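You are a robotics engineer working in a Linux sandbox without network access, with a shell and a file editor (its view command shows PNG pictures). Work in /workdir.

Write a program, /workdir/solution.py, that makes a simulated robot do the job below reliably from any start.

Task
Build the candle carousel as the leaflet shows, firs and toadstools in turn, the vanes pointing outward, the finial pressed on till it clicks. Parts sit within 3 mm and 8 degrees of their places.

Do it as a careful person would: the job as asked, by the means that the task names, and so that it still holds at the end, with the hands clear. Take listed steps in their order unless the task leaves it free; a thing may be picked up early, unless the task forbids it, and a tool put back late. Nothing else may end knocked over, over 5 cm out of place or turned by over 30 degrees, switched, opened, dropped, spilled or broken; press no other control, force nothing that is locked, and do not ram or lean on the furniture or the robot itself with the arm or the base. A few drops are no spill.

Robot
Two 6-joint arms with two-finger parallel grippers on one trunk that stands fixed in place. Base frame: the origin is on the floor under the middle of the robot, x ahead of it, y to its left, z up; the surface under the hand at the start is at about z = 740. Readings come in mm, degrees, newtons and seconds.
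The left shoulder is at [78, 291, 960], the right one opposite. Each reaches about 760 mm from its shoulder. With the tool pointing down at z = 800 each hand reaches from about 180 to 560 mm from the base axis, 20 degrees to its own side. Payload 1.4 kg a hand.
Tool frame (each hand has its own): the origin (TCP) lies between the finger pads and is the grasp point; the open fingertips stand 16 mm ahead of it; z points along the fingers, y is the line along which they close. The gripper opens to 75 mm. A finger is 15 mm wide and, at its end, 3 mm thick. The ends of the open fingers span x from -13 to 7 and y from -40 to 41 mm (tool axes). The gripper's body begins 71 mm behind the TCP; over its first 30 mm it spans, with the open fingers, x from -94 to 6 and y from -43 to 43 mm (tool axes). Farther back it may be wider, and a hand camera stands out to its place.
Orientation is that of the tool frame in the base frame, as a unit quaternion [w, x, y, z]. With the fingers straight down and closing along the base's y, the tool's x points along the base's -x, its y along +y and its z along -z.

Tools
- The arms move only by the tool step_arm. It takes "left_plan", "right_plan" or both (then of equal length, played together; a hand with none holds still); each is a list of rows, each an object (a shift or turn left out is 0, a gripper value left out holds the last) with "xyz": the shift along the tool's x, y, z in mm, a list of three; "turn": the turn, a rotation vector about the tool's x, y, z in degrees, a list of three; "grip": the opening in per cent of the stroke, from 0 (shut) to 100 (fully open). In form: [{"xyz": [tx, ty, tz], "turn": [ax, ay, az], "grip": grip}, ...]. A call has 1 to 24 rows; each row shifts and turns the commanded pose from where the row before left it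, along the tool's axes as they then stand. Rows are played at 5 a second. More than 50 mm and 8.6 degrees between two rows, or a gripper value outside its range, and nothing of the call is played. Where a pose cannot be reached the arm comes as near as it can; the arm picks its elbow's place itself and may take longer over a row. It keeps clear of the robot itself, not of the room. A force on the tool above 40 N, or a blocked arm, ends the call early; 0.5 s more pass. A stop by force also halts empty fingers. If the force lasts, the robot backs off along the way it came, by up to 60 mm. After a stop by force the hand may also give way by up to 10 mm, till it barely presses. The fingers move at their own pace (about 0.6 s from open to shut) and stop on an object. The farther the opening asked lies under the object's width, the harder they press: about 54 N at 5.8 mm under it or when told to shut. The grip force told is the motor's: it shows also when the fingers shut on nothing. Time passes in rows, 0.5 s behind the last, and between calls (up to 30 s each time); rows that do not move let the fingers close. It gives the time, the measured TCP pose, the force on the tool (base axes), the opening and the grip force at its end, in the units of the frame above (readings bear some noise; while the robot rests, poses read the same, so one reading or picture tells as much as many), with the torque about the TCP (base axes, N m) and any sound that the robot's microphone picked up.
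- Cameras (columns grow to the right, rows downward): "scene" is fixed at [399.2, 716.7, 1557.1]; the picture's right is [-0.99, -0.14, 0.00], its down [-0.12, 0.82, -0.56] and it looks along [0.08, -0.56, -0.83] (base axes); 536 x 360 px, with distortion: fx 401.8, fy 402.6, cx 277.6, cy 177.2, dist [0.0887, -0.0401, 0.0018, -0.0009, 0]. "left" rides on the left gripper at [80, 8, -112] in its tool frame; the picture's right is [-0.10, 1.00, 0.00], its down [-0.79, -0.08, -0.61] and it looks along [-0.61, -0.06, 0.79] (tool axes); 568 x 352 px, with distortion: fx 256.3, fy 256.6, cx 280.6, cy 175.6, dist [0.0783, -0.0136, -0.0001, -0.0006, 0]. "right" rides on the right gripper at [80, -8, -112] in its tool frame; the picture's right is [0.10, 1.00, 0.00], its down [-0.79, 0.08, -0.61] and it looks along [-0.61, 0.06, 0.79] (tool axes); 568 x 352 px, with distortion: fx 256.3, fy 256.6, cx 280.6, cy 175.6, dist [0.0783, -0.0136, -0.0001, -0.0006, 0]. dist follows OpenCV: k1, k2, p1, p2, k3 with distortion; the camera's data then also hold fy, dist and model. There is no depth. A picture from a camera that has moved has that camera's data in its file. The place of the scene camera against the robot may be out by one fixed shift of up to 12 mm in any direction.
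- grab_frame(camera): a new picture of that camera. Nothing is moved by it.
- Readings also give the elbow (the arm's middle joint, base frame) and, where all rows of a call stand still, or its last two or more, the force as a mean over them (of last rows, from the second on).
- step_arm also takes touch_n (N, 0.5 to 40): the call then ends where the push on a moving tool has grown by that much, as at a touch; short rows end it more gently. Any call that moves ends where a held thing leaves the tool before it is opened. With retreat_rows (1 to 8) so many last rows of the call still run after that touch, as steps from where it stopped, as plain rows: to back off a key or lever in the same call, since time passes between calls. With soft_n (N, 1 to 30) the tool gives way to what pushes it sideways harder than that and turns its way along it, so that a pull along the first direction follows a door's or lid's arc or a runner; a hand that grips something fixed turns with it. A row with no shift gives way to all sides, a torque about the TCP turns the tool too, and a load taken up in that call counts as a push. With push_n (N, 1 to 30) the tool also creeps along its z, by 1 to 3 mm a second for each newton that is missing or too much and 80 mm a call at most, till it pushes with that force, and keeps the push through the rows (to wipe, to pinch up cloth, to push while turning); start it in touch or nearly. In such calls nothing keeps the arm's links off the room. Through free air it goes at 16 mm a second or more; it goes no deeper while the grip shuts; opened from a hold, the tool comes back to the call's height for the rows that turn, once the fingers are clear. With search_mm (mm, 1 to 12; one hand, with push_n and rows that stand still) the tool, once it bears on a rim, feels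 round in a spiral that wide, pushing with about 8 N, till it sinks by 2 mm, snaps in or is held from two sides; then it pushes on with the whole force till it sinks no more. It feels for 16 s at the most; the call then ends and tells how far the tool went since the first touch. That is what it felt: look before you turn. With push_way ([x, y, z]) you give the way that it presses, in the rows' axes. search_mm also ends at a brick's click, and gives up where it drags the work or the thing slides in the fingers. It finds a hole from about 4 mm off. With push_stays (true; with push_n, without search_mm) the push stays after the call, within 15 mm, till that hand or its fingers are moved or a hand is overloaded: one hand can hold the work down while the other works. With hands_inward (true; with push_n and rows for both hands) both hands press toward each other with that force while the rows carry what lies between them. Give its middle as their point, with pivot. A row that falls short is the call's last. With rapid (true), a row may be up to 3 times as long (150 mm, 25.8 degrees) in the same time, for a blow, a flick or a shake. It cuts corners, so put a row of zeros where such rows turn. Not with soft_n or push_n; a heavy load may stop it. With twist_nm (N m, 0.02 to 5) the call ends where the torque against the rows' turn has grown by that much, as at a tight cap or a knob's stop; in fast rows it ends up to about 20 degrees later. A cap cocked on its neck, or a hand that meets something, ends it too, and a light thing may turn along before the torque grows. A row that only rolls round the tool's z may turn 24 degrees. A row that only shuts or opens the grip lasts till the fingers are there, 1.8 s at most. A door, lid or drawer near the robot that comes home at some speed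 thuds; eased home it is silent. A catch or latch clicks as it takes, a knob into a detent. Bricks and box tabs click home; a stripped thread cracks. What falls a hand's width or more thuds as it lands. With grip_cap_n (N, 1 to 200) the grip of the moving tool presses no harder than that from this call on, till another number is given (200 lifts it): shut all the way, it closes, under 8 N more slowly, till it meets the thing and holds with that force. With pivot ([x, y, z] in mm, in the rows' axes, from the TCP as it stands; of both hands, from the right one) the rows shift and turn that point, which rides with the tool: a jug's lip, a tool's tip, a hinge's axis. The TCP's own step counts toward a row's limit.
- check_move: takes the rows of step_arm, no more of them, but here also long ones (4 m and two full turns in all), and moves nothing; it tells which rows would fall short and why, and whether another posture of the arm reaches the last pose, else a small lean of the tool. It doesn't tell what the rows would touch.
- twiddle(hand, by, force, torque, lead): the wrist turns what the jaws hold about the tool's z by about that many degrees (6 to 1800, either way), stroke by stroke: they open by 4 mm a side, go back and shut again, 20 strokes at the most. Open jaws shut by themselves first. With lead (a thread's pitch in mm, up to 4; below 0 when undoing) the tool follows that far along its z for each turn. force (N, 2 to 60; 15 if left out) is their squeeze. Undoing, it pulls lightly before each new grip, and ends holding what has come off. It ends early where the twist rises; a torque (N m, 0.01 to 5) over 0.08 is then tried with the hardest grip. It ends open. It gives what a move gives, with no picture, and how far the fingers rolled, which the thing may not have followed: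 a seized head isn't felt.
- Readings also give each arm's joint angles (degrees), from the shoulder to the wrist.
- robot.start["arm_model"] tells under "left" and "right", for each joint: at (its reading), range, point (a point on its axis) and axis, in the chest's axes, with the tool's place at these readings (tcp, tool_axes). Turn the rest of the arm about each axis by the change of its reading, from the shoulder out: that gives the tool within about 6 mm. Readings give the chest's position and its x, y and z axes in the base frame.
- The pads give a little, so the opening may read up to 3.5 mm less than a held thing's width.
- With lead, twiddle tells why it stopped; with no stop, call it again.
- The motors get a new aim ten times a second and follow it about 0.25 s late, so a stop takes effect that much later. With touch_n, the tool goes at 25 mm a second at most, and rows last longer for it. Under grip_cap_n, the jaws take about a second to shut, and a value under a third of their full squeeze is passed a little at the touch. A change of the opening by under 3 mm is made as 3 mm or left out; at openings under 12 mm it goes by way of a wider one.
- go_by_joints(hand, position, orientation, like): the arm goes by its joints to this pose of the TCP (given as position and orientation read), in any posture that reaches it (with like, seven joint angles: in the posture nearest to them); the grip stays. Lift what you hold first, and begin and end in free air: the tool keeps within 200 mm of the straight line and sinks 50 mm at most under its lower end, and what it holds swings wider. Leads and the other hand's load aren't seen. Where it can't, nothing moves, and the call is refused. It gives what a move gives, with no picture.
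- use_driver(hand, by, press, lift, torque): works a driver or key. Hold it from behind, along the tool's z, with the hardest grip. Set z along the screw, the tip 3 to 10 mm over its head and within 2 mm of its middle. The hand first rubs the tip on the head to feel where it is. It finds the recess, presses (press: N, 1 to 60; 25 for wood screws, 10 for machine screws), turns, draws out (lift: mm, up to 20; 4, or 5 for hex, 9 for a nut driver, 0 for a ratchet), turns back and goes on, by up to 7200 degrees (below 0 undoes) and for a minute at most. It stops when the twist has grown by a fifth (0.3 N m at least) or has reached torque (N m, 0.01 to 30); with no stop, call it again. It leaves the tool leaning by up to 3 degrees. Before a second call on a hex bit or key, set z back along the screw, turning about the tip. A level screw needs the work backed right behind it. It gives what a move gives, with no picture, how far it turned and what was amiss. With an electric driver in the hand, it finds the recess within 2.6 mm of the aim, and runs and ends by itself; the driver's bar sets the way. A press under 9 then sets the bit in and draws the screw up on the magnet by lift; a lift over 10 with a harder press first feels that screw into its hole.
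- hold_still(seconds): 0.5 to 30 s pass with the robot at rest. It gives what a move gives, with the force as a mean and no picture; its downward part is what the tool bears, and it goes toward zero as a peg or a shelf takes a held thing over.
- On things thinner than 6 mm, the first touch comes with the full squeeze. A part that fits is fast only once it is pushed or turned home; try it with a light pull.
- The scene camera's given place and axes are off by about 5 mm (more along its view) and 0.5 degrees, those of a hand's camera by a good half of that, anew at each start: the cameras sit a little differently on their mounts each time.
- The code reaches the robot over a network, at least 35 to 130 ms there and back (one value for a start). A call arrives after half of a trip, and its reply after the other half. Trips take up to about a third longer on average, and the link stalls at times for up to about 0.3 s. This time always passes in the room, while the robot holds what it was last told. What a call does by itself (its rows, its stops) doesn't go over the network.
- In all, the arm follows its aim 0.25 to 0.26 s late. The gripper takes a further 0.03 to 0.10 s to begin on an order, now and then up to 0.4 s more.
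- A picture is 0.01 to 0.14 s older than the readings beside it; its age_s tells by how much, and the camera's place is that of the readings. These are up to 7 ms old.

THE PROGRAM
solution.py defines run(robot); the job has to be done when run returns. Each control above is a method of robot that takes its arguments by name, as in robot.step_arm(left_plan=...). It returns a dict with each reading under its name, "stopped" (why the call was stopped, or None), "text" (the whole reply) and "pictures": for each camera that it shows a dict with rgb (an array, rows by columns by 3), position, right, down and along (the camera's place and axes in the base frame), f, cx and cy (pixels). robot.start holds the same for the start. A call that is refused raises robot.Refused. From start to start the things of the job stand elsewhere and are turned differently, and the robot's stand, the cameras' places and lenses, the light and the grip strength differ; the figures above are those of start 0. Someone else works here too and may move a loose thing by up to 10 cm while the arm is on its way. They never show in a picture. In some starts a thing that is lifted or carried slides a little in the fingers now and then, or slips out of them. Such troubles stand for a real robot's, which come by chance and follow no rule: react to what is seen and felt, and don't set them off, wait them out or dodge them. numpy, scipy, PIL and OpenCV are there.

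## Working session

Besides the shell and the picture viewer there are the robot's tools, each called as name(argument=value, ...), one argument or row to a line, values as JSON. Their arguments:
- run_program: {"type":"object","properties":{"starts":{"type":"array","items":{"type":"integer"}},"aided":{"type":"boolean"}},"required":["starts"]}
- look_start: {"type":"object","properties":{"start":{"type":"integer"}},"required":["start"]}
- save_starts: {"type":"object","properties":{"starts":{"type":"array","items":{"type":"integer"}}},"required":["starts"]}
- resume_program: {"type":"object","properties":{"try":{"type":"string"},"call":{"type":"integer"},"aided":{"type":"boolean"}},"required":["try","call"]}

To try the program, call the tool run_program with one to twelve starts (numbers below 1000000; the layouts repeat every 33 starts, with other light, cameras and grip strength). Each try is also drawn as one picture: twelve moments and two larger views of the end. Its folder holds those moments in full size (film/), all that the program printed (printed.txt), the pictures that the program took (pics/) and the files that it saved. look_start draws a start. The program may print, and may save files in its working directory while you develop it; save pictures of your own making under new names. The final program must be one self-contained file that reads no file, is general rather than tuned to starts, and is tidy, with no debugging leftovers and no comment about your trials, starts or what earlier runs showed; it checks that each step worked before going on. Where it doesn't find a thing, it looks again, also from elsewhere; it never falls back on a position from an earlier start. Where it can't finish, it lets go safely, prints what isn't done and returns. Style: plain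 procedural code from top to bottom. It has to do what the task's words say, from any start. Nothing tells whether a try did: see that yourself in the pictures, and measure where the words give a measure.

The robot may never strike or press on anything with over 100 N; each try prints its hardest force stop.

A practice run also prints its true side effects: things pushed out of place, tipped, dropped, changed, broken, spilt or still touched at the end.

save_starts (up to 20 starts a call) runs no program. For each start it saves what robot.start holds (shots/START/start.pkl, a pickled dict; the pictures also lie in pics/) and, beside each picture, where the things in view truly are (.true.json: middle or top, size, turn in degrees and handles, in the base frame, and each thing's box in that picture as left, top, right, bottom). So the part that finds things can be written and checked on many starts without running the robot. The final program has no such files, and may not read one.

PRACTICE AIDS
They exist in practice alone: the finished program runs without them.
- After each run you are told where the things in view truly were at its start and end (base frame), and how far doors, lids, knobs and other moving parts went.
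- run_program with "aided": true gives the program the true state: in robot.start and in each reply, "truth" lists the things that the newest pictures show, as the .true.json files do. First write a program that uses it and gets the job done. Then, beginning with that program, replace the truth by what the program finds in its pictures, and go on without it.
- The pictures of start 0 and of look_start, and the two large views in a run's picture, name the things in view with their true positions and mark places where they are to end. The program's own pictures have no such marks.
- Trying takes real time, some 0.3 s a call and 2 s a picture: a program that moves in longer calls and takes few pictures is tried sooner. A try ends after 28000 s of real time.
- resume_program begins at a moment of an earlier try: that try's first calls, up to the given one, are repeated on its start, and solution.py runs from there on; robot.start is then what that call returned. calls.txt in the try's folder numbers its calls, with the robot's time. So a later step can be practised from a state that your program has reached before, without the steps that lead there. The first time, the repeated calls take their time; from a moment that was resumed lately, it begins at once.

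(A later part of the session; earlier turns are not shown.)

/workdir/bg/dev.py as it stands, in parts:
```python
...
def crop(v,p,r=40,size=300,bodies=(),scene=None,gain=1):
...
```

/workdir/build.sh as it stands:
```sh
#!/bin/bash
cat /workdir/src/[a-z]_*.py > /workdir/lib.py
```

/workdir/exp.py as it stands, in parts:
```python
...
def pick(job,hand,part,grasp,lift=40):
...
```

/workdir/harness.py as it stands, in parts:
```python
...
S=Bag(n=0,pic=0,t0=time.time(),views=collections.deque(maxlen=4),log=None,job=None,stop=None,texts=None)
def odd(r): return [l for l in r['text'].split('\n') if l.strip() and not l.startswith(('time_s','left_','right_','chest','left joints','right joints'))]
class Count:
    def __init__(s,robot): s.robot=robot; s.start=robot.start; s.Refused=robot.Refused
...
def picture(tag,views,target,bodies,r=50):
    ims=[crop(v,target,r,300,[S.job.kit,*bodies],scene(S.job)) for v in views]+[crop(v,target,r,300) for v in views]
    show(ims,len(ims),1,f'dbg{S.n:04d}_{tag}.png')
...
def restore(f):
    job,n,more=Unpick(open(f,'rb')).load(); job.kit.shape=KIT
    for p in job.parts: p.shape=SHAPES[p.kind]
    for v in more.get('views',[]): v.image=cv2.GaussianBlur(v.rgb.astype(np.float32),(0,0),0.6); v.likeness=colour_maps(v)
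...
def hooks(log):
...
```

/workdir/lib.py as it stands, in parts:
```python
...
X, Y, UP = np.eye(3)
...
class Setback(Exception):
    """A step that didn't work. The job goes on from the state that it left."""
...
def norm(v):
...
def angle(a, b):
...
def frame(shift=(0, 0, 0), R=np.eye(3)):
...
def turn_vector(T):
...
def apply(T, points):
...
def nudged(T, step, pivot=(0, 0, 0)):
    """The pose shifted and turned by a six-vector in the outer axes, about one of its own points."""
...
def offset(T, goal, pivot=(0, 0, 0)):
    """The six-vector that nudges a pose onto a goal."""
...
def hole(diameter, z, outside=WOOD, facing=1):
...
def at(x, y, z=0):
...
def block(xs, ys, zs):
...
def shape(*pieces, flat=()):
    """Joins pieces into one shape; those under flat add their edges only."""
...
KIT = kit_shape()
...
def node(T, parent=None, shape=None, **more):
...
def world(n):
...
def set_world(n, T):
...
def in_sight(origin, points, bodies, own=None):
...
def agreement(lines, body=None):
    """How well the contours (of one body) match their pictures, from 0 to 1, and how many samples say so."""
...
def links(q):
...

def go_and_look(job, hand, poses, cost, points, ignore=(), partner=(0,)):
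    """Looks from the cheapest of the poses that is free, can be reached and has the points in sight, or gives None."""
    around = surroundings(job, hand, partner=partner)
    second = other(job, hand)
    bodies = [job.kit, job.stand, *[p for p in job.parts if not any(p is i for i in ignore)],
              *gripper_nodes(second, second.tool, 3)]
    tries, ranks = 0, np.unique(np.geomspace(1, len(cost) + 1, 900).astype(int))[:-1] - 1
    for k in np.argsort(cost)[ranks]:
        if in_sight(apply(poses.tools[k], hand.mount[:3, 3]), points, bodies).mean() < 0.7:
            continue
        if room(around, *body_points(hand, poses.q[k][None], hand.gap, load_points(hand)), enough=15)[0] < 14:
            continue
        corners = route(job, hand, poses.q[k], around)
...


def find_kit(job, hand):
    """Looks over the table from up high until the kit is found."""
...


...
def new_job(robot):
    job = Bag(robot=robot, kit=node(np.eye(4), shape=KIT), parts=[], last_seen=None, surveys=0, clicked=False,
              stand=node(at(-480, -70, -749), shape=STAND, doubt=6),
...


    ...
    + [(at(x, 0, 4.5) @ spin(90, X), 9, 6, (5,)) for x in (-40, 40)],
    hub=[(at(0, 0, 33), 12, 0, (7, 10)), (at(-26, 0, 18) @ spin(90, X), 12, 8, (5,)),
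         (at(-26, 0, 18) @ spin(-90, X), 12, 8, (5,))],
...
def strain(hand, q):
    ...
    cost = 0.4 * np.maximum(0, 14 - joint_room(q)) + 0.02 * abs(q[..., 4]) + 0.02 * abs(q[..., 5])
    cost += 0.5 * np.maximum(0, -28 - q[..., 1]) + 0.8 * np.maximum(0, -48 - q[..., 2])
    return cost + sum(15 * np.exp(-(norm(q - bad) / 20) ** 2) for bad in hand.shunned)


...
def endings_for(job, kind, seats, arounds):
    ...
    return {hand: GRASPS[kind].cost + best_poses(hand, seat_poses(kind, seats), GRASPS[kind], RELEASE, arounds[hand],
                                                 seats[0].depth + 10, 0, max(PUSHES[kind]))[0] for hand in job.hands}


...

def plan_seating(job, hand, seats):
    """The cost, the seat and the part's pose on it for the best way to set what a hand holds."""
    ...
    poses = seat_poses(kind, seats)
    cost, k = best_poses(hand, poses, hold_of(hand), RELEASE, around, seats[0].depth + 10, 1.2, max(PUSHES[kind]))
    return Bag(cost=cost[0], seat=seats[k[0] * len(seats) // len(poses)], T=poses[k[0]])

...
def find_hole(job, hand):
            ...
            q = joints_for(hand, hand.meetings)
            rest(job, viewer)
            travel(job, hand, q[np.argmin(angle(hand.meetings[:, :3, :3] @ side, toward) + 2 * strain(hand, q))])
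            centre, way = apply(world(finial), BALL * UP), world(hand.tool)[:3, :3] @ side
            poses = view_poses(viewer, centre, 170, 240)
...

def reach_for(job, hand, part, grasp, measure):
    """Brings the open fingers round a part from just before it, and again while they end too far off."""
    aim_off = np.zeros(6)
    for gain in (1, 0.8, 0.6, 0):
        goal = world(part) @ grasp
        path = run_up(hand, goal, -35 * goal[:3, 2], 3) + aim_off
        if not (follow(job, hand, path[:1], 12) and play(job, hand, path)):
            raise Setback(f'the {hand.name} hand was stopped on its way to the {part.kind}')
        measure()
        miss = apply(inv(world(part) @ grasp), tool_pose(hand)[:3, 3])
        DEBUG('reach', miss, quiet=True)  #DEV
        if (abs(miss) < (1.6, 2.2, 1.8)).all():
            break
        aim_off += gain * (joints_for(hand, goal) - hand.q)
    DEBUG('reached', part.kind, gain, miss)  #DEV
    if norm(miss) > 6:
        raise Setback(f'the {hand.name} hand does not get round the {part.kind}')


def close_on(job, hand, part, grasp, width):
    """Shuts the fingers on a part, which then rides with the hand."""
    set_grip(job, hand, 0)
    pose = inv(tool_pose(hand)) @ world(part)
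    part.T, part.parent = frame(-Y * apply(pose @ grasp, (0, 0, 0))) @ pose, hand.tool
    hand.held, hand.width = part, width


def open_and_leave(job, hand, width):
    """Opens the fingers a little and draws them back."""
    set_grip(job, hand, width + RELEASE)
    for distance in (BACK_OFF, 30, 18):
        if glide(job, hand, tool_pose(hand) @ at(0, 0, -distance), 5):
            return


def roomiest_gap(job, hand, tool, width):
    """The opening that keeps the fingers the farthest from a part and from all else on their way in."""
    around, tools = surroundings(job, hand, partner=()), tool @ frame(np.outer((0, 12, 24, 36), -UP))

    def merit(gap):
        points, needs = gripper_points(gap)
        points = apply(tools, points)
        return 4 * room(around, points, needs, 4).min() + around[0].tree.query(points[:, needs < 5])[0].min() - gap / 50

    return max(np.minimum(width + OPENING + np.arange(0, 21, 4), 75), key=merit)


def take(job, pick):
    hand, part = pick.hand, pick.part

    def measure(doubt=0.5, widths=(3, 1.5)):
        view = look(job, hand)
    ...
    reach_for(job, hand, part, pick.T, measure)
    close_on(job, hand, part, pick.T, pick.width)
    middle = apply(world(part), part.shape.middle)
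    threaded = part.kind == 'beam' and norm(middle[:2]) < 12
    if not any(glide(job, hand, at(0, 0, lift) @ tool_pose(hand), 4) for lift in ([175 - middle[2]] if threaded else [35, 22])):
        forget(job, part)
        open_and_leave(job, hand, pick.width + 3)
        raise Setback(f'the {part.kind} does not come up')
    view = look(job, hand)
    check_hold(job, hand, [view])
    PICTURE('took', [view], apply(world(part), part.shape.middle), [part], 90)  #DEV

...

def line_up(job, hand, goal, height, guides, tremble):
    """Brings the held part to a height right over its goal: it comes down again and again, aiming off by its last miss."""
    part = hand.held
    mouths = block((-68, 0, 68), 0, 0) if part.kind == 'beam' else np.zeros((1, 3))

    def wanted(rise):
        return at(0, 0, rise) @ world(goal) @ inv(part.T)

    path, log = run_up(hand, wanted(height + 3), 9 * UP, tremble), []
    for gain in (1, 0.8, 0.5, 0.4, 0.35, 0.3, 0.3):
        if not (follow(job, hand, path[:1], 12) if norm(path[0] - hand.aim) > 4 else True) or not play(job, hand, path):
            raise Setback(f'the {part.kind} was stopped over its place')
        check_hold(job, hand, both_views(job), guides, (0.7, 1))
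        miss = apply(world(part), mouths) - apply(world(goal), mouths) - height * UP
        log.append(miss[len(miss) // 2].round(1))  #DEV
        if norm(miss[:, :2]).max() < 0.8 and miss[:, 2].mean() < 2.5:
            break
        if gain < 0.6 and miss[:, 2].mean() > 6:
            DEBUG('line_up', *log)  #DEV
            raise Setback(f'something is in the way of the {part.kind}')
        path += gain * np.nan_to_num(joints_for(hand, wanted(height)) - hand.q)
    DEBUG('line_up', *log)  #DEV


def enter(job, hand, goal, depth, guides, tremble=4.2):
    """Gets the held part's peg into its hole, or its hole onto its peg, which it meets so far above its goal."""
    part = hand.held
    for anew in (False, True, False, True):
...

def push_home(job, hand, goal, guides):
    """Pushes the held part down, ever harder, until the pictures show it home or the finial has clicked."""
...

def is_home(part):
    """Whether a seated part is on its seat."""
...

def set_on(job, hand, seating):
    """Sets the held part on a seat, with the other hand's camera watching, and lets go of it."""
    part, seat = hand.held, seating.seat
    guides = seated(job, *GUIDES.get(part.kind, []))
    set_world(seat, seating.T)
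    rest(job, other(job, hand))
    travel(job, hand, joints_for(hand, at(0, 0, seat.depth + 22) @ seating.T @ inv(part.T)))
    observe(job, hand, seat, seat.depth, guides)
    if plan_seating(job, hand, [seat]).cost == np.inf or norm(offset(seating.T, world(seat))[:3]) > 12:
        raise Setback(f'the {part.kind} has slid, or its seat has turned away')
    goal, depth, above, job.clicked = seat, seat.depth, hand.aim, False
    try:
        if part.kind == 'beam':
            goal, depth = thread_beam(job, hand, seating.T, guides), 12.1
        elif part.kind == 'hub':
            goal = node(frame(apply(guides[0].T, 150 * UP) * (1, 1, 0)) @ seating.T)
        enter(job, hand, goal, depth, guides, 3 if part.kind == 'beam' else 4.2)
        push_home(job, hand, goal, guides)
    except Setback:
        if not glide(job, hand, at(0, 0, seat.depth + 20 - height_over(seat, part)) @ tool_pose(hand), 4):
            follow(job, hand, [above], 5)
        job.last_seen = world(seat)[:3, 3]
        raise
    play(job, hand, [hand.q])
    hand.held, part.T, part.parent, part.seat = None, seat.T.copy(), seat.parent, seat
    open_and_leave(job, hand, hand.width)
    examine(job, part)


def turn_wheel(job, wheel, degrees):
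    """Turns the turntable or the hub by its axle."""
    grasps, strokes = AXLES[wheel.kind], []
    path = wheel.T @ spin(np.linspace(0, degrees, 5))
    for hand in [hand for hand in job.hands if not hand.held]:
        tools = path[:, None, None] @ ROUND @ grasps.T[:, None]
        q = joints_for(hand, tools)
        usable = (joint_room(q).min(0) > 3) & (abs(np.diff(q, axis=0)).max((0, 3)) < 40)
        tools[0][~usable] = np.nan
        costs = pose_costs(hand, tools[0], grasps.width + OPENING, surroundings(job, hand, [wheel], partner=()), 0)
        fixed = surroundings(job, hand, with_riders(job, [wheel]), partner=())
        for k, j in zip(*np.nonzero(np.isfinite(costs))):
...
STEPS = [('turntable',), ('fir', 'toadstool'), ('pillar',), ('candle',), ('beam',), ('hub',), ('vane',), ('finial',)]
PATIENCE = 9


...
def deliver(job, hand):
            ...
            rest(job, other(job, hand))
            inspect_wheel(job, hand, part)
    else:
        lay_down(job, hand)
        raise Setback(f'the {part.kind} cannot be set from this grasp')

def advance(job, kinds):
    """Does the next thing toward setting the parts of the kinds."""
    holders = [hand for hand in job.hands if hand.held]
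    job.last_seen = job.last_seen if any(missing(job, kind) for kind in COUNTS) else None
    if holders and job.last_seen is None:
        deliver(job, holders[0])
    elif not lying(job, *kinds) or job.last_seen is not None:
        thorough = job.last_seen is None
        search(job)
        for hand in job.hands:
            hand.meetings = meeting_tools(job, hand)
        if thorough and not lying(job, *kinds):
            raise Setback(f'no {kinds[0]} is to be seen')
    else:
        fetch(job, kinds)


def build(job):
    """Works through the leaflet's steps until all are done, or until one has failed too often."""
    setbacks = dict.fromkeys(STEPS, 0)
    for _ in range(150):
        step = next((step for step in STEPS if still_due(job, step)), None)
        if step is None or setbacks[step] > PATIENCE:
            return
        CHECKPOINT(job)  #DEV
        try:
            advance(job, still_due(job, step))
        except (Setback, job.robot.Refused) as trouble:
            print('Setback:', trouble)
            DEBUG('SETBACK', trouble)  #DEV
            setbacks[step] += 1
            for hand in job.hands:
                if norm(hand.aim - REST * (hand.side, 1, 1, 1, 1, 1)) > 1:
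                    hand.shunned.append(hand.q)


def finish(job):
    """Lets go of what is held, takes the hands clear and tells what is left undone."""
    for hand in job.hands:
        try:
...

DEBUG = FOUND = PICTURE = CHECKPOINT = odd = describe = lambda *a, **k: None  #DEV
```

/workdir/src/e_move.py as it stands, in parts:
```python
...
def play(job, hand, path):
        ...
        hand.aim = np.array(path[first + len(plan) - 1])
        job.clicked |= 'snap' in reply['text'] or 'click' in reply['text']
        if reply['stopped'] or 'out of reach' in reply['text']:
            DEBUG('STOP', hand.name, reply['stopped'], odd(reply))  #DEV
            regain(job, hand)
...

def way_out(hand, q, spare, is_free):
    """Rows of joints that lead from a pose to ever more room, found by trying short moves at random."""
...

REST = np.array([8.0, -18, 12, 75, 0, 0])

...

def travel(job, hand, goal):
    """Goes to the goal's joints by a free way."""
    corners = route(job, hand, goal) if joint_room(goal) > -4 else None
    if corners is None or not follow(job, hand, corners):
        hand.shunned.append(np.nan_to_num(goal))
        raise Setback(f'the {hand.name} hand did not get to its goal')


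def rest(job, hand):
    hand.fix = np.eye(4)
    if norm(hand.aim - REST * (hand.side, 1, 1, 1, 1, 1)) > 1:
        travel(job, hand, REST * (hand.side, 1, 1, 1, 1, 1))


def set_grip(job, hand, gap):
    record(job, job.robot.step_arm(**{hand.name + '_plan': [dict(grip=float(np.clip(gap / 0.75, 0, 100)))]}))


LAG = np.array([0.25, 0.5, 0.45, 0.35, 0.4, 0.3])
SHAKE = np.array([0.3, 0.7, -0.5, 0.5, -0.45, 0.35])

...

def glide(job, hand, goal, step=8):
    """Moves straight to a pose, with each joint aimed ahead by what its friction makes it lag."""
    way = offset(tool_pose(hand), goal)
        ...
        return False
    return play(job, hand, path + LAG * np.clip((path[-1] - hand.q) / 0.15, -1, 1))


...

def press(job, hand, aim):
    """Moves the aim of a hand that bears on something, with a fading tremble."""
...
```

```bash
cd /workdir && cp -r src old/src_026 && cat sub.py && cat > e.py <<'E'
from sub import *
cut('e_move','def way_out(','REST = np.array','''def way_out(hand, q, spare):
    """Rows of joints that lead from a pose to ever more room, found by trying short moves at random."""
    chain = [q]
    for size in (8, 14, 24, 40, 50):
        tool, here = tool_pose(hand, chain[-1]), spare(chain[-1][None], 30)[0]
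        drift = RANDOM.dirichlet((1, 1), 80) @ [UP, -tool[:3, 2]]
        steps = RANDOM.normal(size=(80, 6)) * size * (0.5, 0.5, 0.5, 0.2, 0.2, 0.2) + np.c_[size * drift, 0 * drift]
        rows = joints_for(hand, nudged(tool, steps))
        rows = rows[(joint_room(rows) > min(-2, joint_room(q))) & (here < 30)]
        roomiest = rows[np.argsort(-spare(rows, 60, 5))[:6]] if len(rows) else []
        chain += next(([row] for row in roomiest if spare(between(chain[-1], row, 8), 30).min() > here - 0.7), [])
    return chain


def free_way(hand, start, goal, spare, growth):
    """Corners of a short way on which the room grows by so much per mm from its ends, or None."""
    ends, known = np.array([start, goal]), {}
    least = spare(ends)

    def is_free(a, b):
        path = between(a, b, 18)
        distances = norm(links(path)[-1][:, None, :3, 3] - links(ends)[-1][:, :3, 3])
        wanted = np.minimum(14, (least + growth * distances).min(1))
        return all((spare(path[k::4]) >= wanted[k::4] - 1).all() for k in range(min(4, len(path))))

    ways = [[start, a, b, goal] for a in waysides(hand, start) for b in waysides(hand, goal)]
    ways += [[start, a, REST * (hand.side * share, 1, 1, 1, 1, 1), b, goal] for _, a, b, _ in ways for share in (-3, 1)]
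    for way in sorted(ways, key=lambda way: norm(np.diff(way, axis=0)).sum() + 5 * len(way)):
        legs = {(a.tobytes(), b.tobytes()): (a, b) for a, b in zip(way, way[1:]) if norm(a - b) > 1e-6}
        for key, leg in legs.items():
            if key not in known and all(known.get(key, True) for key in legs):
                known[key] = is_free(*leg)
        if all(known.get(key, False) for key in legs):
            return [b for a, b in legs.values()]
    return None


def route(job, hand, goal, around=None):
    """Corners of a free way from where the hand is to the goal's joints, or None. Tight ends are left first."""
    around, load = around or surroundings(job, hand), load_points(hand)

    def spare(q, enough=15, stride=1):
        return np.minimum(room(around, *body_points(hand, q, hand.gap, load, stride), enough), own_room(q))

    for growth, escape in ((0.25, False), (0.25, True), (0.1, False), (0.1, True), (0.1, True)):
        out, back = (way_out(hand, end, spare) if escape else [end] for end in (hand.q, goal))
        way = free_way(hand, out[-1], back[-1], spare, growth)
        if way is not None:
            DEBUG('route', growth, escape, spare(np.array([hand.q, goal])), len(out), len(way), len(back), quiet=growth > .2)  #DEV
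            return [*out[1:], *way, *back[-2::-1]]
    DEBUG('no route', spare(np.array([hand.q, goal])), hand.q, goal)  #DEV
    return None


''')
cut('e_move','def travel(','def rest(','''def travel(job, hand, goal):
    """Goes to the goal's joints by a free way."""
    corners = route(job, hand, goal) if joint_room(goal) > -4 else None
    if corners is None or not follow(job, hand, corners):
        hand.shunned.append(np.nan_to_num(goal))
        raise Setback(f'the {hand.name} hand did not get to its goal')


def visit(job, hand, goals, partner=(0,)):
    """Goes to the first of many rows of joints that has room and a free way to it. Returns whether there was one."""
    around = surroundings(job, hand, partner=partner)
    roomy = (q for q in goals if room(around, *body_points(hand, q[None], hand.gap, load_points(hand)), 15)[0] > 14)
    for _, goal in zip(range(6), roomy):
        corners = route(job, hand, goal, around)
        if corners is not None and follow(job, hand, corners):
            return True
    return False


''')
sub('e_move','''        job.clicked |= 'snap' in reply['text'] or 'click' in reply['text']
''','''        job.clicked |= 'snap' in reply['text'] or 'click' in reply['text']
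        job.unsure |= 'thud' in reply['text']
''')
cut('e_move','def press(','@@END','''def press(job, hand, easy, force):
    """From an easy aim, pushes straight down with a force for a second, trembling, and eases off again."""
    path = easy + np.outer(np.r_[1:5, [5] * 6, 4:-1:-1] / 5, strain_for(hand.q, force))
    if joint_room(path).min() < -9:
        raise Setback(f'the {hand.name} hand cannot push any harder')
    play(job, hand, shaken(path, 2.8, 0))
''')
sub('e_move','''def glide(job, hand, goal, step=8):
    """Moves straight to a pose, with each joint aimed ahead by what its friction makes it lag."""''','''def glide(job, hand, goal, step=8, tremble=0):
    """Moves straight to a pose, with each joint aimed ahead by what its friction makes it lag."""''')
sub('e_move','''    return play(job, hand, path + LAG * np.clip((path[-1] - hand.q) / 0.15, -1, 1))
''','''    return play(job, hand, shaken(path + LAG * np.clip((path[-1] - hand.q) / 0.15, -1, 1), tremble, 0))
''')

cut('f_look','def go_and_look(','def find_kit(','''def go_and_look(job, hand, poses, cost, points, ignore=(), partner=(0,)):
    """Looks from the cheapest of the poses that is free, can be reached and has the points in sight, or gives None."""
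    second = other(job, hand)
    bodies = [job.kit, job.stand, *[part for part in job.parts if part not in ignore],
              *gripper_nodes(second, second.tool, 3)]
    ranks = np.unique(np.geomspace(1, len(cost) + 1, 900).astype(int))[:-1] - 1
    goals = (poses.q[k] for k in np.argsort(cost)[ranks]
             if in_sight(apply(poses.tools[k], hand.mount[:3, 3]), points, bodies).mean() >= 0.7)
    return look(job, hand) if visit(job, hand, goals, partner) else None


''')
sub('f_look','clicked=False,','clicked=False, unsure=False,')

sub('h_plan','''    cost += 0.5 * np.maximum(0, -28''','''    cost += 1.5 * np.maximum(0, 4 - joint_room(q))
    cost += 0.5 * np.maximum(0, -28''')
sub('h_plan','hub=[(at(0, 0, 33), 12, 0, (7, 10)),','hub=[(at(0, 0, 34), 11.8, 0, (9, 11)),')
sub('h_plan','seats[0].depth + 10, 0, max','seats[0].depth + 14, 0, max')
sub('h_plan','def plan_seating(job, hand, seats):','def plan_seating(job, hand, seats, slack=1.0):')
sub('h_plan','seats[0].depth + 10, 1.2, max','seats[0].depth + 14, slack, max')

sub('i_track','''            rest(job, viewer)
            travel(job, hand, q[np.argmin(angle(hand.meetings[:, :3, :3] @ side, toward) + 2 * strain(hand, q))])
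''','''            rest(job, viewer)
            visit(job, hand, q[np.argsort(angle(hand.meetings[:, :3, :3] @ side, toward) + 2 * strain(hand, q))[:200]])
''')

cut('j_steps','def reach_for(','def close_on(','''def reach_for(job, hand, part, grasp, measure):
    """Brings the open fingers round a part from just before it, and again while they end too far off.

    A first run ends short of the part, to learn how far the arm falls off its aim.
    """
    aim_off, blocked = np.zeros(6), 0
    for short, gain in ((24, 0.8), (0, 0.9), (0, 0.7), (0, 0.6), (0, 0)):
        goal = world(part) @ grasp @ at(0, 0, -short)
        path = run_up(hand, goal, (short / 2 - 33) * goal[:3, 2], 3) + aim_off
        if not (follow(job, hand, path[:1], 12) and play(job, hand, path)):
            raise Setback(f'the {hand.name} hand was stopped on its way to the {part.kind}')
        measure()
        goal = world(part) @ grasp @ at(0, 0, -short)
        miss = apply(inv(goal), tool_pose(hand)[:3, 3])
        DEBUG('reach', miss, quiet=True)  #DEV
        blocked += not short and miss[2] < -6
        if not short and (abs(miss) < (1.6, 2.2, 1.8)).all() or blocked > 1:
            break
        held_back = 0 if short else min(miss[2] + 3, 0)
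        aim_off += gain * np.nan_to_num(joints_for(hand, goal @ at(0, 0, held_back)) - hand.q)
    DEBUG('reached', part.kind, gain, miss)  #DEV
    if norm(miss) > 5:
        back_off(job, hand)
        raise Setback(f'the {hand.name} hand does not get round the {part.kind}')


def back_off(job, hand):
    for distance in (BACK_OFF, 30, 18):
        if glide(job, hand, tool_pose(hand) @ at(0, 0, -distance), 5):
            return


''')
cut('j_steps','def open_and_leave(','def roomiest_gap(','''def open_and_leave(job, hand, width):
    """Opens the fingers a little and draws them back."""
    set_grip(job, hand, width + RELEASE)
    back_off(job, hand)


def draw_up(job, hand, height):
    """Lifts the held part, with a tremble that frees a peg from its hole. Lets go of one that stays stuck."""
    part, start = hand.held, tool_pose(hand)
    for tremble in (2.5, 4, 4):
        for share in (1, 0.8, 0.65):
            if glide(job, hand, at(0, 0, share * height + start[2, 3] - tool_pose(hand)[2, 3]) @ tool_pose(hand), 2.5, tremble):
                break
        view = look(job, hand)
        DEBUG('lift', height, tool_pose(hand)[:3, 3] - start[:3, 3], hand.force, quiet=tool_pose(hand)[2, 3] - start[2, 3] > height - 8)  #DEV
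        if tool_pose(hand)[2, 3] - start[2, 3] > max(0.6 * height, height - 14):
            return view
        play(job, hand, [hand.q])
    forget(job, part)
    open_and_leave(job, hand, hand.width + 3)
    raise Setback(f'the {part.kind} does not come up')


''')
cut('j_steps','    close_on(job, hand, part, pick.T, pick.width)\n    middle','    check_hold(job, hand, [view])\n    PICTURE(\'took\'','''    close_on(job, hand, part, pick.T, pick.width)
    if hand.gap < EMPTY or pick.number is not None and hand.gap + SQUEEZE < pick.width - 1.6:
        DEBUG('gap', hand.gap, pick.width)  #DEV
        forget(job, part)
        open_and_leave(job, hand, pick.width + 3)
        raise Setback(f'the fingers did not close well on the {part.kind}')
    middle = apply(world(part), part.shape.middle)
    view = draw_up(job, hand, 178 - middle[2] if part.kind in ('beam', 'hub') and norm(middle[:2]) < 12 else 35)
''')
cut('j_steps','def line_up(','def enter(','''def line_up(job, hand, goal, height, guides, tremble):
    """Brings the held part to a height right over its goal: it comes down again and again, aiming off by its last miss."""
    part = hand.held
    mouths = block((-68, 0, 68), 0, 0) if part.kind == 'beam' else np.zeros((1, 3))

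    def wanted(rise):
        poses = world(goal) @ SYMMETRY[part.kind]
        return at(0, 0, rise) @ poses[norm(turn_vector(poses @ inv(world(part)))).argmin()] @ inv(part.T)

    path, log = run_up(hand, wanted(height + 3), 9 * UP, tremble), []
    for gain in (1, 0.8, 0.5, 0.4, 0.35, 0.3, 0.3):
        if not (follow(job, hand, path[:1], 12) if norm(path[0] - hand.aim) > 4 else True) or not play(job, hand, path):
            raise Setback(f'the {part.kind} was stopped over its place')
        check_hold(job, hand, both_views(job), guides, (0.7, 1))
        miss = apply(world(part), mouths) - apply(wanted(height) @ part.T, mouths)
        log.append(miss[len(miss) // 2].round(1))  #DEV
        aside, above = norm(miss[:, :2]).max(), miss[:, 2].mean()
        if aside < 0.8 and above < 2.5 or aside < 2.5 and above < -5.5:
            break
        if gain < 0.6 and above > 6 and norm(hand.aim - hand.q) > 4:
            DEBUG('line_up', *log, hand.aim - hand.q, hand.force)  #DEV
            raise Setback(f'something is in the way of the {part.kind}')
        path += gain * np.nan_to_num(joints_for(hand, wanted(height)) - hand.q)
    DEBUG('line_up', *log)  #DEV


''')
cut('j_steps','def push_home(','def is_home(','''def push_home(job, hand, goal, depth, guides):
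    """Pushes the held part down, ever harder, until the pictures show it home or the finial has clicked."""
    part = hand.held
    sink(job, hand, height_over(goal, part) + 2, 8, 1.8)
    easy = hand.aim
    for force in PUSHES[part.kind]:
        press(job, hand, easy, force)
        check_hold(job, hand, both_views(job), guides, (0.7, 1))
        DEBUG('pushed', force, offset(world(goal), world(part)), hand.force, job.clicked, hand.q.round())  #DEV
        height, aside = height_over(goal, part), norm(offset(world(goal), world(part))[:2])
        if job.clicked if part.kind == 'finial' else height < 1.3 and aside < 8:
            return
        if aside > 8 or aside > 3 and height > depth / 2:
            break
    if aside > 8 or height > 3.5 or part.kind == 'finial':
        raise Setback(f'the {part.kind} does not go home')


''')
cut('j_steps','def set_on(','def turn_wheel(','''def set_on(job, hand, seating):
    """Sets the held part on a seat, with the other hand's camera watching, and lets go of it."""
    part, seat = hand.held, seating.seat
    guides = seated(job, *GUIDES.get(part.kind, []))
    set_world(seat, seating.T)
    rest(job, other(job, hand))
    above = joints_for(hand, frame(np.outer(seat.depth + np.array([22, 18, 14]), UP)) @ seating.T @ inv(part.T))
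    travel(job, hand, above[np.minimum(joint_room(above), 0).argmax()])
    observe(job, hand, seat, seat.depth, guides)
    if plan_seating(job, hand, [seat], 1.8).cost == np.inf or norm(offset(seating.T, world(seat))[:3]) > 12:
        raise Setback(f'the {part.kind} has slid, or its seat has turned away')
    goal, depth = seat, seat.depth
    job.clicked &= part.kind != 'finial'
    try:
        if part.kind == 'beam':
            goal, depth = thread_beam(job, hand, seating.T, guides), 12.1
        elif part.kind == 'hub':
            goal = node(frame(apply(guides[0].T, 150 * UP) * (1, 1, 0)) @ seating.T)
        enter(job, hand, goal, depth, guides, 3 if part.kind == 'beam' else 4.2)
        push_home(job, hand, goal, depth, guides)
    except Setback:
        job.unsure = True
        if hand.held and height_over(seat, part) < seat.depth + 8:
            draw_up(job, hand, seat.depth + 18 - height_over(seat, part))
        raise
    play(job, hand, [hand.q])
    hand.held, part.T, part.parent, part.seat = None, seat.T.copy(), seat.parent, seat
    open_and_leave(job, hand, hand.width)
    examine(job, part)


def review(job):
    """Looks at the carousel from several sides, and gives up the parts that are plainly no longer on it."""
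    job.unsure, views = False, look_round(job, 150 * UP)
    if len(views) < 2:
        return
    follow_wheels(job, views, seated(job, *WHEELS))
    for part in seated(job, *SEATS):
        pose = part.T
        lines = fit([(view, part) for view in views], [swaying(part)], scene(job))[0]
        match, count = agreement(sorted(lines, key=lambda line: line.match.mean())[len(lines) // 3:])
        REVIEW.append(f'{part.kind[:3]} {match:.2f}/{count}' + ('' if is_home(part) else ' ASKEW'))  #DEV
        part.T = pose
        if part in job.parts and count > 40 and match < 0.28:
            forget(job, part)
    DEBUG('review', len(views), *[REVIEW.pop(0) for _ in REVIEW[:]])  #DEV
    PICTURE('review', views, 100 * UP, seated(job, *SEATS), 120)  #DEV
    find_seated(job, views)


''')
cut('k_run','def advance(','def finish(','''def advance(job, kinds):
    """Does the next thing toward setting the parts of the kinds."""
    holders = [hand for hand in job.hands if hand.held]
    job.last_seen = job.last_seen if any(missing(job, kind) for kind in COUNTS) else None
    if job.unsure:
        review(job)
    elif holders and job.last_seen is None:
        deliver(job, holders[0])
    elif not lying(job, *kinds) or job.last_seen is not None:
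        thorough = job.last_seen is None
        search(job)
        for hand in job.hands:
            hand.meetings = meeting_tools(job, hand)
        if thorough and not lying(job, *kinds):
            raise Setback(f'no {kinds[0]} is to be seen')
    else:
        fetch(job, kinds)


def build(job):
    """Works through the leaflet's steps until all are done, or until one has failed too often."""
    setbacks = dict.fromkeys(STEPS, 0)
    for _ in range(200):
        step = next((step for step in STEPS if still_due(job, step)), STEPS[-1])
        if not (still_due(job, step) or job.unsure) or setbacks[step] > PATIENCE:
            return
        CHECKPOINT(job)  #DEV
        try:
            advance(job, still_due(job, step))
        except (Setback, job.robot.Refused) as trouble:
            print('Setback:', trouble)
            DEBUG('SETBACK', trouble)  #DEV
            setbacks[step] += 1
            for hand in job.hands:
                if norm(hand.aim - REST * (hand.side, 1, 1, 1, 1, 1)) > 1:
                    hand.shunned.append(hand.q)


''')
sub('k_run','''            inspect_wheel(job, hand, part)
''','''            inspect_wheel(job, hand, part)
        job.unsure |= part.kind == 'finial'
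''')
sub('k_run','''            rest(job, hand)
        except''','''            travel(job, hand, ASIDE * (hand.side, 1, 1, 1, 1, 1))
        except''')
sub('k_run','PATIENCE = 9\n','PATIENCE = 12\nASIDE = np.array([40.0, -25, 5, 75, 0, 0])\n')
sub('k_run','DEBUG = FOUND','REVIEW = []  #DEV\nDEBUG = FOUND')
E
python3 e.py; tail -c 300 src/e_move.py
```

```text
def sub(f,a,b):
    f='/workdir/src/'+f if not f.startswith('/') else f; f=f if f.endswith('.py') else f+'.py'
    s=open(f).read(); assert s.count(a)==1,(f,s.count(a),a); open(f,'w').write(s.replace(a,b))
def cut(f,a,b,new):
    f='/workdir/src/'+f if not f.startswith('/') else f; f=f if f.endswith('.py') else f+'.py'
    s=open(f).read(); assert s.count(a)==1,(f,s.count(a),a); i=s.index(a); j=s.index(b,i+1) if b else len(s); open(f,'w').write(s[:i]+new+s[j:])
    """Moves the aim of a hand that bears on something, with a fading tremble."""
    path = np.r_[np.linspace(hand.aim, aim, 7)[1:], np.tile(aim, (8, 1))]
    if joint_room(aim) < -9 or not play(job, hand, shaken(path, 2.5, 0)):
        raise Setback(f'the {hand.name} hand cannot push any harder')Traceback (most recent call last):
  File "/workdir/e.py", line 81, in <module>
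    cut('e_move','def press(','@@END','''def press(job, hand, easy, force):
    ~~~^^^^^^^^^^^^^^^^^^^^^^^^^^^^^^^^^^^^^^^^^^^^^^^^^^^^^^^^^^^^^^^^^^^^
        """From an easy aim, pushes straight down with a force for a second, trembling, and eases off again."""
        ^^^^^^^^^^^^^^^^^^^^^^^^^^^^^^^^^^^^^^^^^^^^^^^^^^^^^^^^^^^^^^^^^^^^^^^^^^^^^^^^^^^^^^^^^^^^^^^^^^^^^^^
    ...<3 lines>...
        play(job, hand, shaken(path, 2.8, 0))
        ^^^^^^^^^^^^^^^^^^^^^^^^^^^^^^^^^^^^^
    ''')
    ^^^^
  File "/workdir/sub.py", line 6, in cut
    s=open(f).read(); assert s.count(a)==1,(f,s.count(a),a); i=s.index(a); j=s.index(b,i+1) if b else len(s); open(f,'w').write(s[:i]+new+s[j:])
                                                                             ~~~~~~~^^^^^^^
ValueError: substring not found
```

```bash
cd /workdir && cp old/src_026/*.py src/ && sed -i "s/'@@END'/''/" e.py && python3 - <<'E'
s=open('/workdir/e.py').read()
s=s.replace("""        if gain < 0.6 and above > 6 and norm(hand.aim - hand.q) > 4:
""","""        blocked = blocked + 1 if above > 6 else 0
        if blocked > 1 and gain < 0.6:
""").replace("""    path, log = run_up(hand, wanted(height + 3), 9 * UP, tremble), []
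""","""    path, blocked = run_up(hand, wanted(height + 3), 9 * UP, tremble), 0
    log = []  #DEV
""").replace("""        press(job, hand, easy, force)
""","""        press(job, hand, easy, force)
        if part.kind == 'finial' and job.clicked:
            DEBUG('clicked', force)  #DEV
            return
""").replace("""        if job.clicked if part.kind == 'finial' else height < 1.3 and aside < 8:""","""        if part.kind != 'finial' and height < 1.3 and aside < 8:""")
open('/workdir/e.py','w').write(s)
E
python3 e.py && ./build.sh && cat > t.py <<'E'
import glob,re,numpy as np,collections
D=collections.defaultdict(list)
for f in glob.glob('runs/02[56]_*/log.txt'):
    w=None;st=0
    for l in open(f):
        m=re.search(r' fetch (\w+) \w+ \S+ \S+ (\S+) at.* w([\d.]+)',l)
        if m: w=(m[1],m[2]=='None',round(float(m[3]),1)); st=0
        if ' reached ' in l and w: st=1
        m=re.search(r' hold \w+ \[.*?\] \d+ ([\d.]+)',l)
        if m and st: D[w if not w[1] else (w[0],True,0)].append(float(m[1]) if not w[1] else (w[2],float(m[1]))); w=None; st=0
for k in sorted(D): print(k,sorted(D[k]))
E
python3 t.py
```

```text
('beam', False, 18.0) [16.6, 16.7, 16.8, 16.8, 16.9, 16.9, 16.9, 16.9, 16.9, 16.9, 16.9, 17.0, 17.1, 17.1, 17.3]
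('candle', False, 13.8) [12.2, 12.4, 12.4, 12.4, 12.5, 12.5, 12.5, 12.5, 12.5, 12.5, 12.5, 12.5, 12.5, 12.5, 12.5, 12.5, 12.5, 12.5, 12.5, 12.5, 12.5, 12.5, 12.5, 12.5, 12.5, 12.5, 12.5, 12.5, 12.5, 12.5, 12.5, 12.5, 12.5, 12.5, 12.5, 12.6, 12.6, 12.6, 12.6, 12.6, 12.6, 12.6, 12.6, 12.6, 12.6, 12.6, 12.6, 12.6, 12.7, 12.7, 12.7, 12.7, 12.7, 12.7, 12.7, 12.7, 12.7, 12.7]
('finial', False, 24.0) [22.0, 22.1, 22.1, 22.4, 22.8]
('fir', False, 11.6) [0.0, 10.6, 19.4]
('fir', False, 20.4) [19.0, 19.2]
('fir', False, 24.4) [22.7, 22.7, 22.8, 22.8, 22.8, 22.9, 22.9, 22.9, 22.9, 22.9, 22.9, 22.9, 22.9, 23.0, 23.0, 23.0, 23.0, 23.0, 23.0, 23.1, 23.1, 23.1, 23.1, 23.2, 23.4]
('hub', False, 12.0) [8.7, 10.2, 11.0, 11.3, 11.5, 11.5, 11.5, 11.8, 11.9]
('pillar', False, 15.1) [13.4, 13.5, 13.5, 13.5, 13.5, 13.5, 13.5, 13.6, 13.6, 13.7, 13.7, 13.7, 13.7, 13.7, 13.7, 13.7, 13.7, 13.7, 13.7, 13.7, 13.7, 13.7, 13.7, 13.7]
('toadstool', False, 24.8) [0.0, 1.4, 23.2, 23.2, 23.2, 23.3, 23.4, 23.4, 23.4, 23.4, 23.4, 23.4, 23.4, 23.4, 23.4, 23.4, 23.4, 23.4, 23.5, 23.5, 23.5, 23.5, 23.5, 23.5, 23.5, 23.5, 23.6, 23.6, 23.6]
('turntable', False, 13.8) [12.5, 12.5, 12.5, 12.6, 12.6, 12.7, 12.7, 12.7, 12.7, 12.8, 12.8, 12.8, 13.0]
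('vane', False, 2.0) [1.0, 1.0, 1.0, 1.1, 1.1, 1.1, 1.1, 1.2, 1.2]
('vane', False, 5.9) [10.6]
('vane', False, 11.6) [10.8, 10.8, 10.8, 11.2, 12.2]
('vane', False, 36.0) [34.3, 34.3, 34.4, 34.4, 34.4, 34.4, 34.6, 34.6, 34.6, 34.6, 34.6, 34.6, 34.6, 34.6, 34.6, 34.6, 34.6, 34.6]
('vane', True, 0) [(6.1, 1.1), (7.8, 1.1), (15.2, 0.0), (17.9, 1.1), (20.8, 1.0), (25.8, 24.7), (27.0, 24.3), (27.3, 25.9), (28.2, 25.9)]
```

```bash
cd /workdir && export OMP_NUM_THREADS=1 OPENBLAS_NUM_THREADS=1 && python3 - <<'E'
s=open('harness.py').read()
s=s.replace("    ims=[crop(v,target,r,300,","    if not views: return\n    ims=[crop(v,target,r,300,")
s=s.replace("def odd(r): return [l for l in r['text'].split('\\n') if l.strip() and not l.startswith(('time_s',","def odd(r): return [l for l in r['text'].split('\\n') if l.strip() and not l.startswith(('stops so far','time_s',")
s=s.replace("job.kit.shape=KIT\n    for p","job.kit.shape=KIT; job.unsure=getattr(job,'unsure',False)\n    for p")
open('harness.py','w').write(s)
E
cat > t.py <<'E'
from harness import *
hooks(sys.stdout)
for d,ck,hi in (('026_start107','ck0945',0),('026_start124','ck0756',1),('026_start130','ck1842',1),('026_start130','ck0472',0),('026_start100','ck0962',1),('026_start99','ck1013',0)):
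    job,n,_=restore(f'/workdir/runs/{d}/{ck}.pkl'); h=job.hands[hi]
    for g in (REST,ASIDE):
        t=time.time(); c=route(job,h,g*(h.side,1,1,1,1,1)); print(d,ck,round(time.time()-t,1),c and len(c))
print(tool_pose(h,ASIDE)[:3,3],own_room(ASIDE[None]))
E
python3 t.py; python3 -m pyflakes lib.py 2>/dev/null | head; python3 -m pylint -E lib.py 2>/dev/null | head
```

```text
. 0 route 0.25 True [-3.4 15. ] 4 2 1
026_start107 ck0945 0.8 5
. 0 route 0.25 True [-3.4 15. ] 4 2 1
026_start107 ck0945 0.9 5
. 0 route 0.25 True [-0.3 15. ] 3 1 1
026_start124 ck0756 0.7 3
. 0 route 0.25 True [-0.3 15. ] 3 1 1
026_start124 ck0756 0.8 3
. 0 route 0.25 False [15. 15.] 1 1 1
026_start130 ck1842 0.0 1
. 0 route 0.25 False [15. 15.] 1 1 1
026_start130 ck1842 0.0 1
. 0 route 0.25 False [15. 15.] 1 1 1
026_start130 ck0472 0.1 1
. 0 route 0.25 False [15. 15.] 1 1 1
026_start130 ck0472 0.1 1
. 0 route 0.25 False [12.3 15. ] 1 1 1
026_start100 ck0962 0.1 1
. 0 route 0.25 False [12.3 15. ] 1 1 1
026_start100 ck0962 0.1 1
. 0 route 0.25 False [13.2 15. ] 1 2 1
026_start99 ck1013 0.1 2
. 0 route 0.25 False [13.2 15. ] 1 2 1
026_start99 ck1013 0.2 2
[-203.15  368.84  360.61] [71.39]
```

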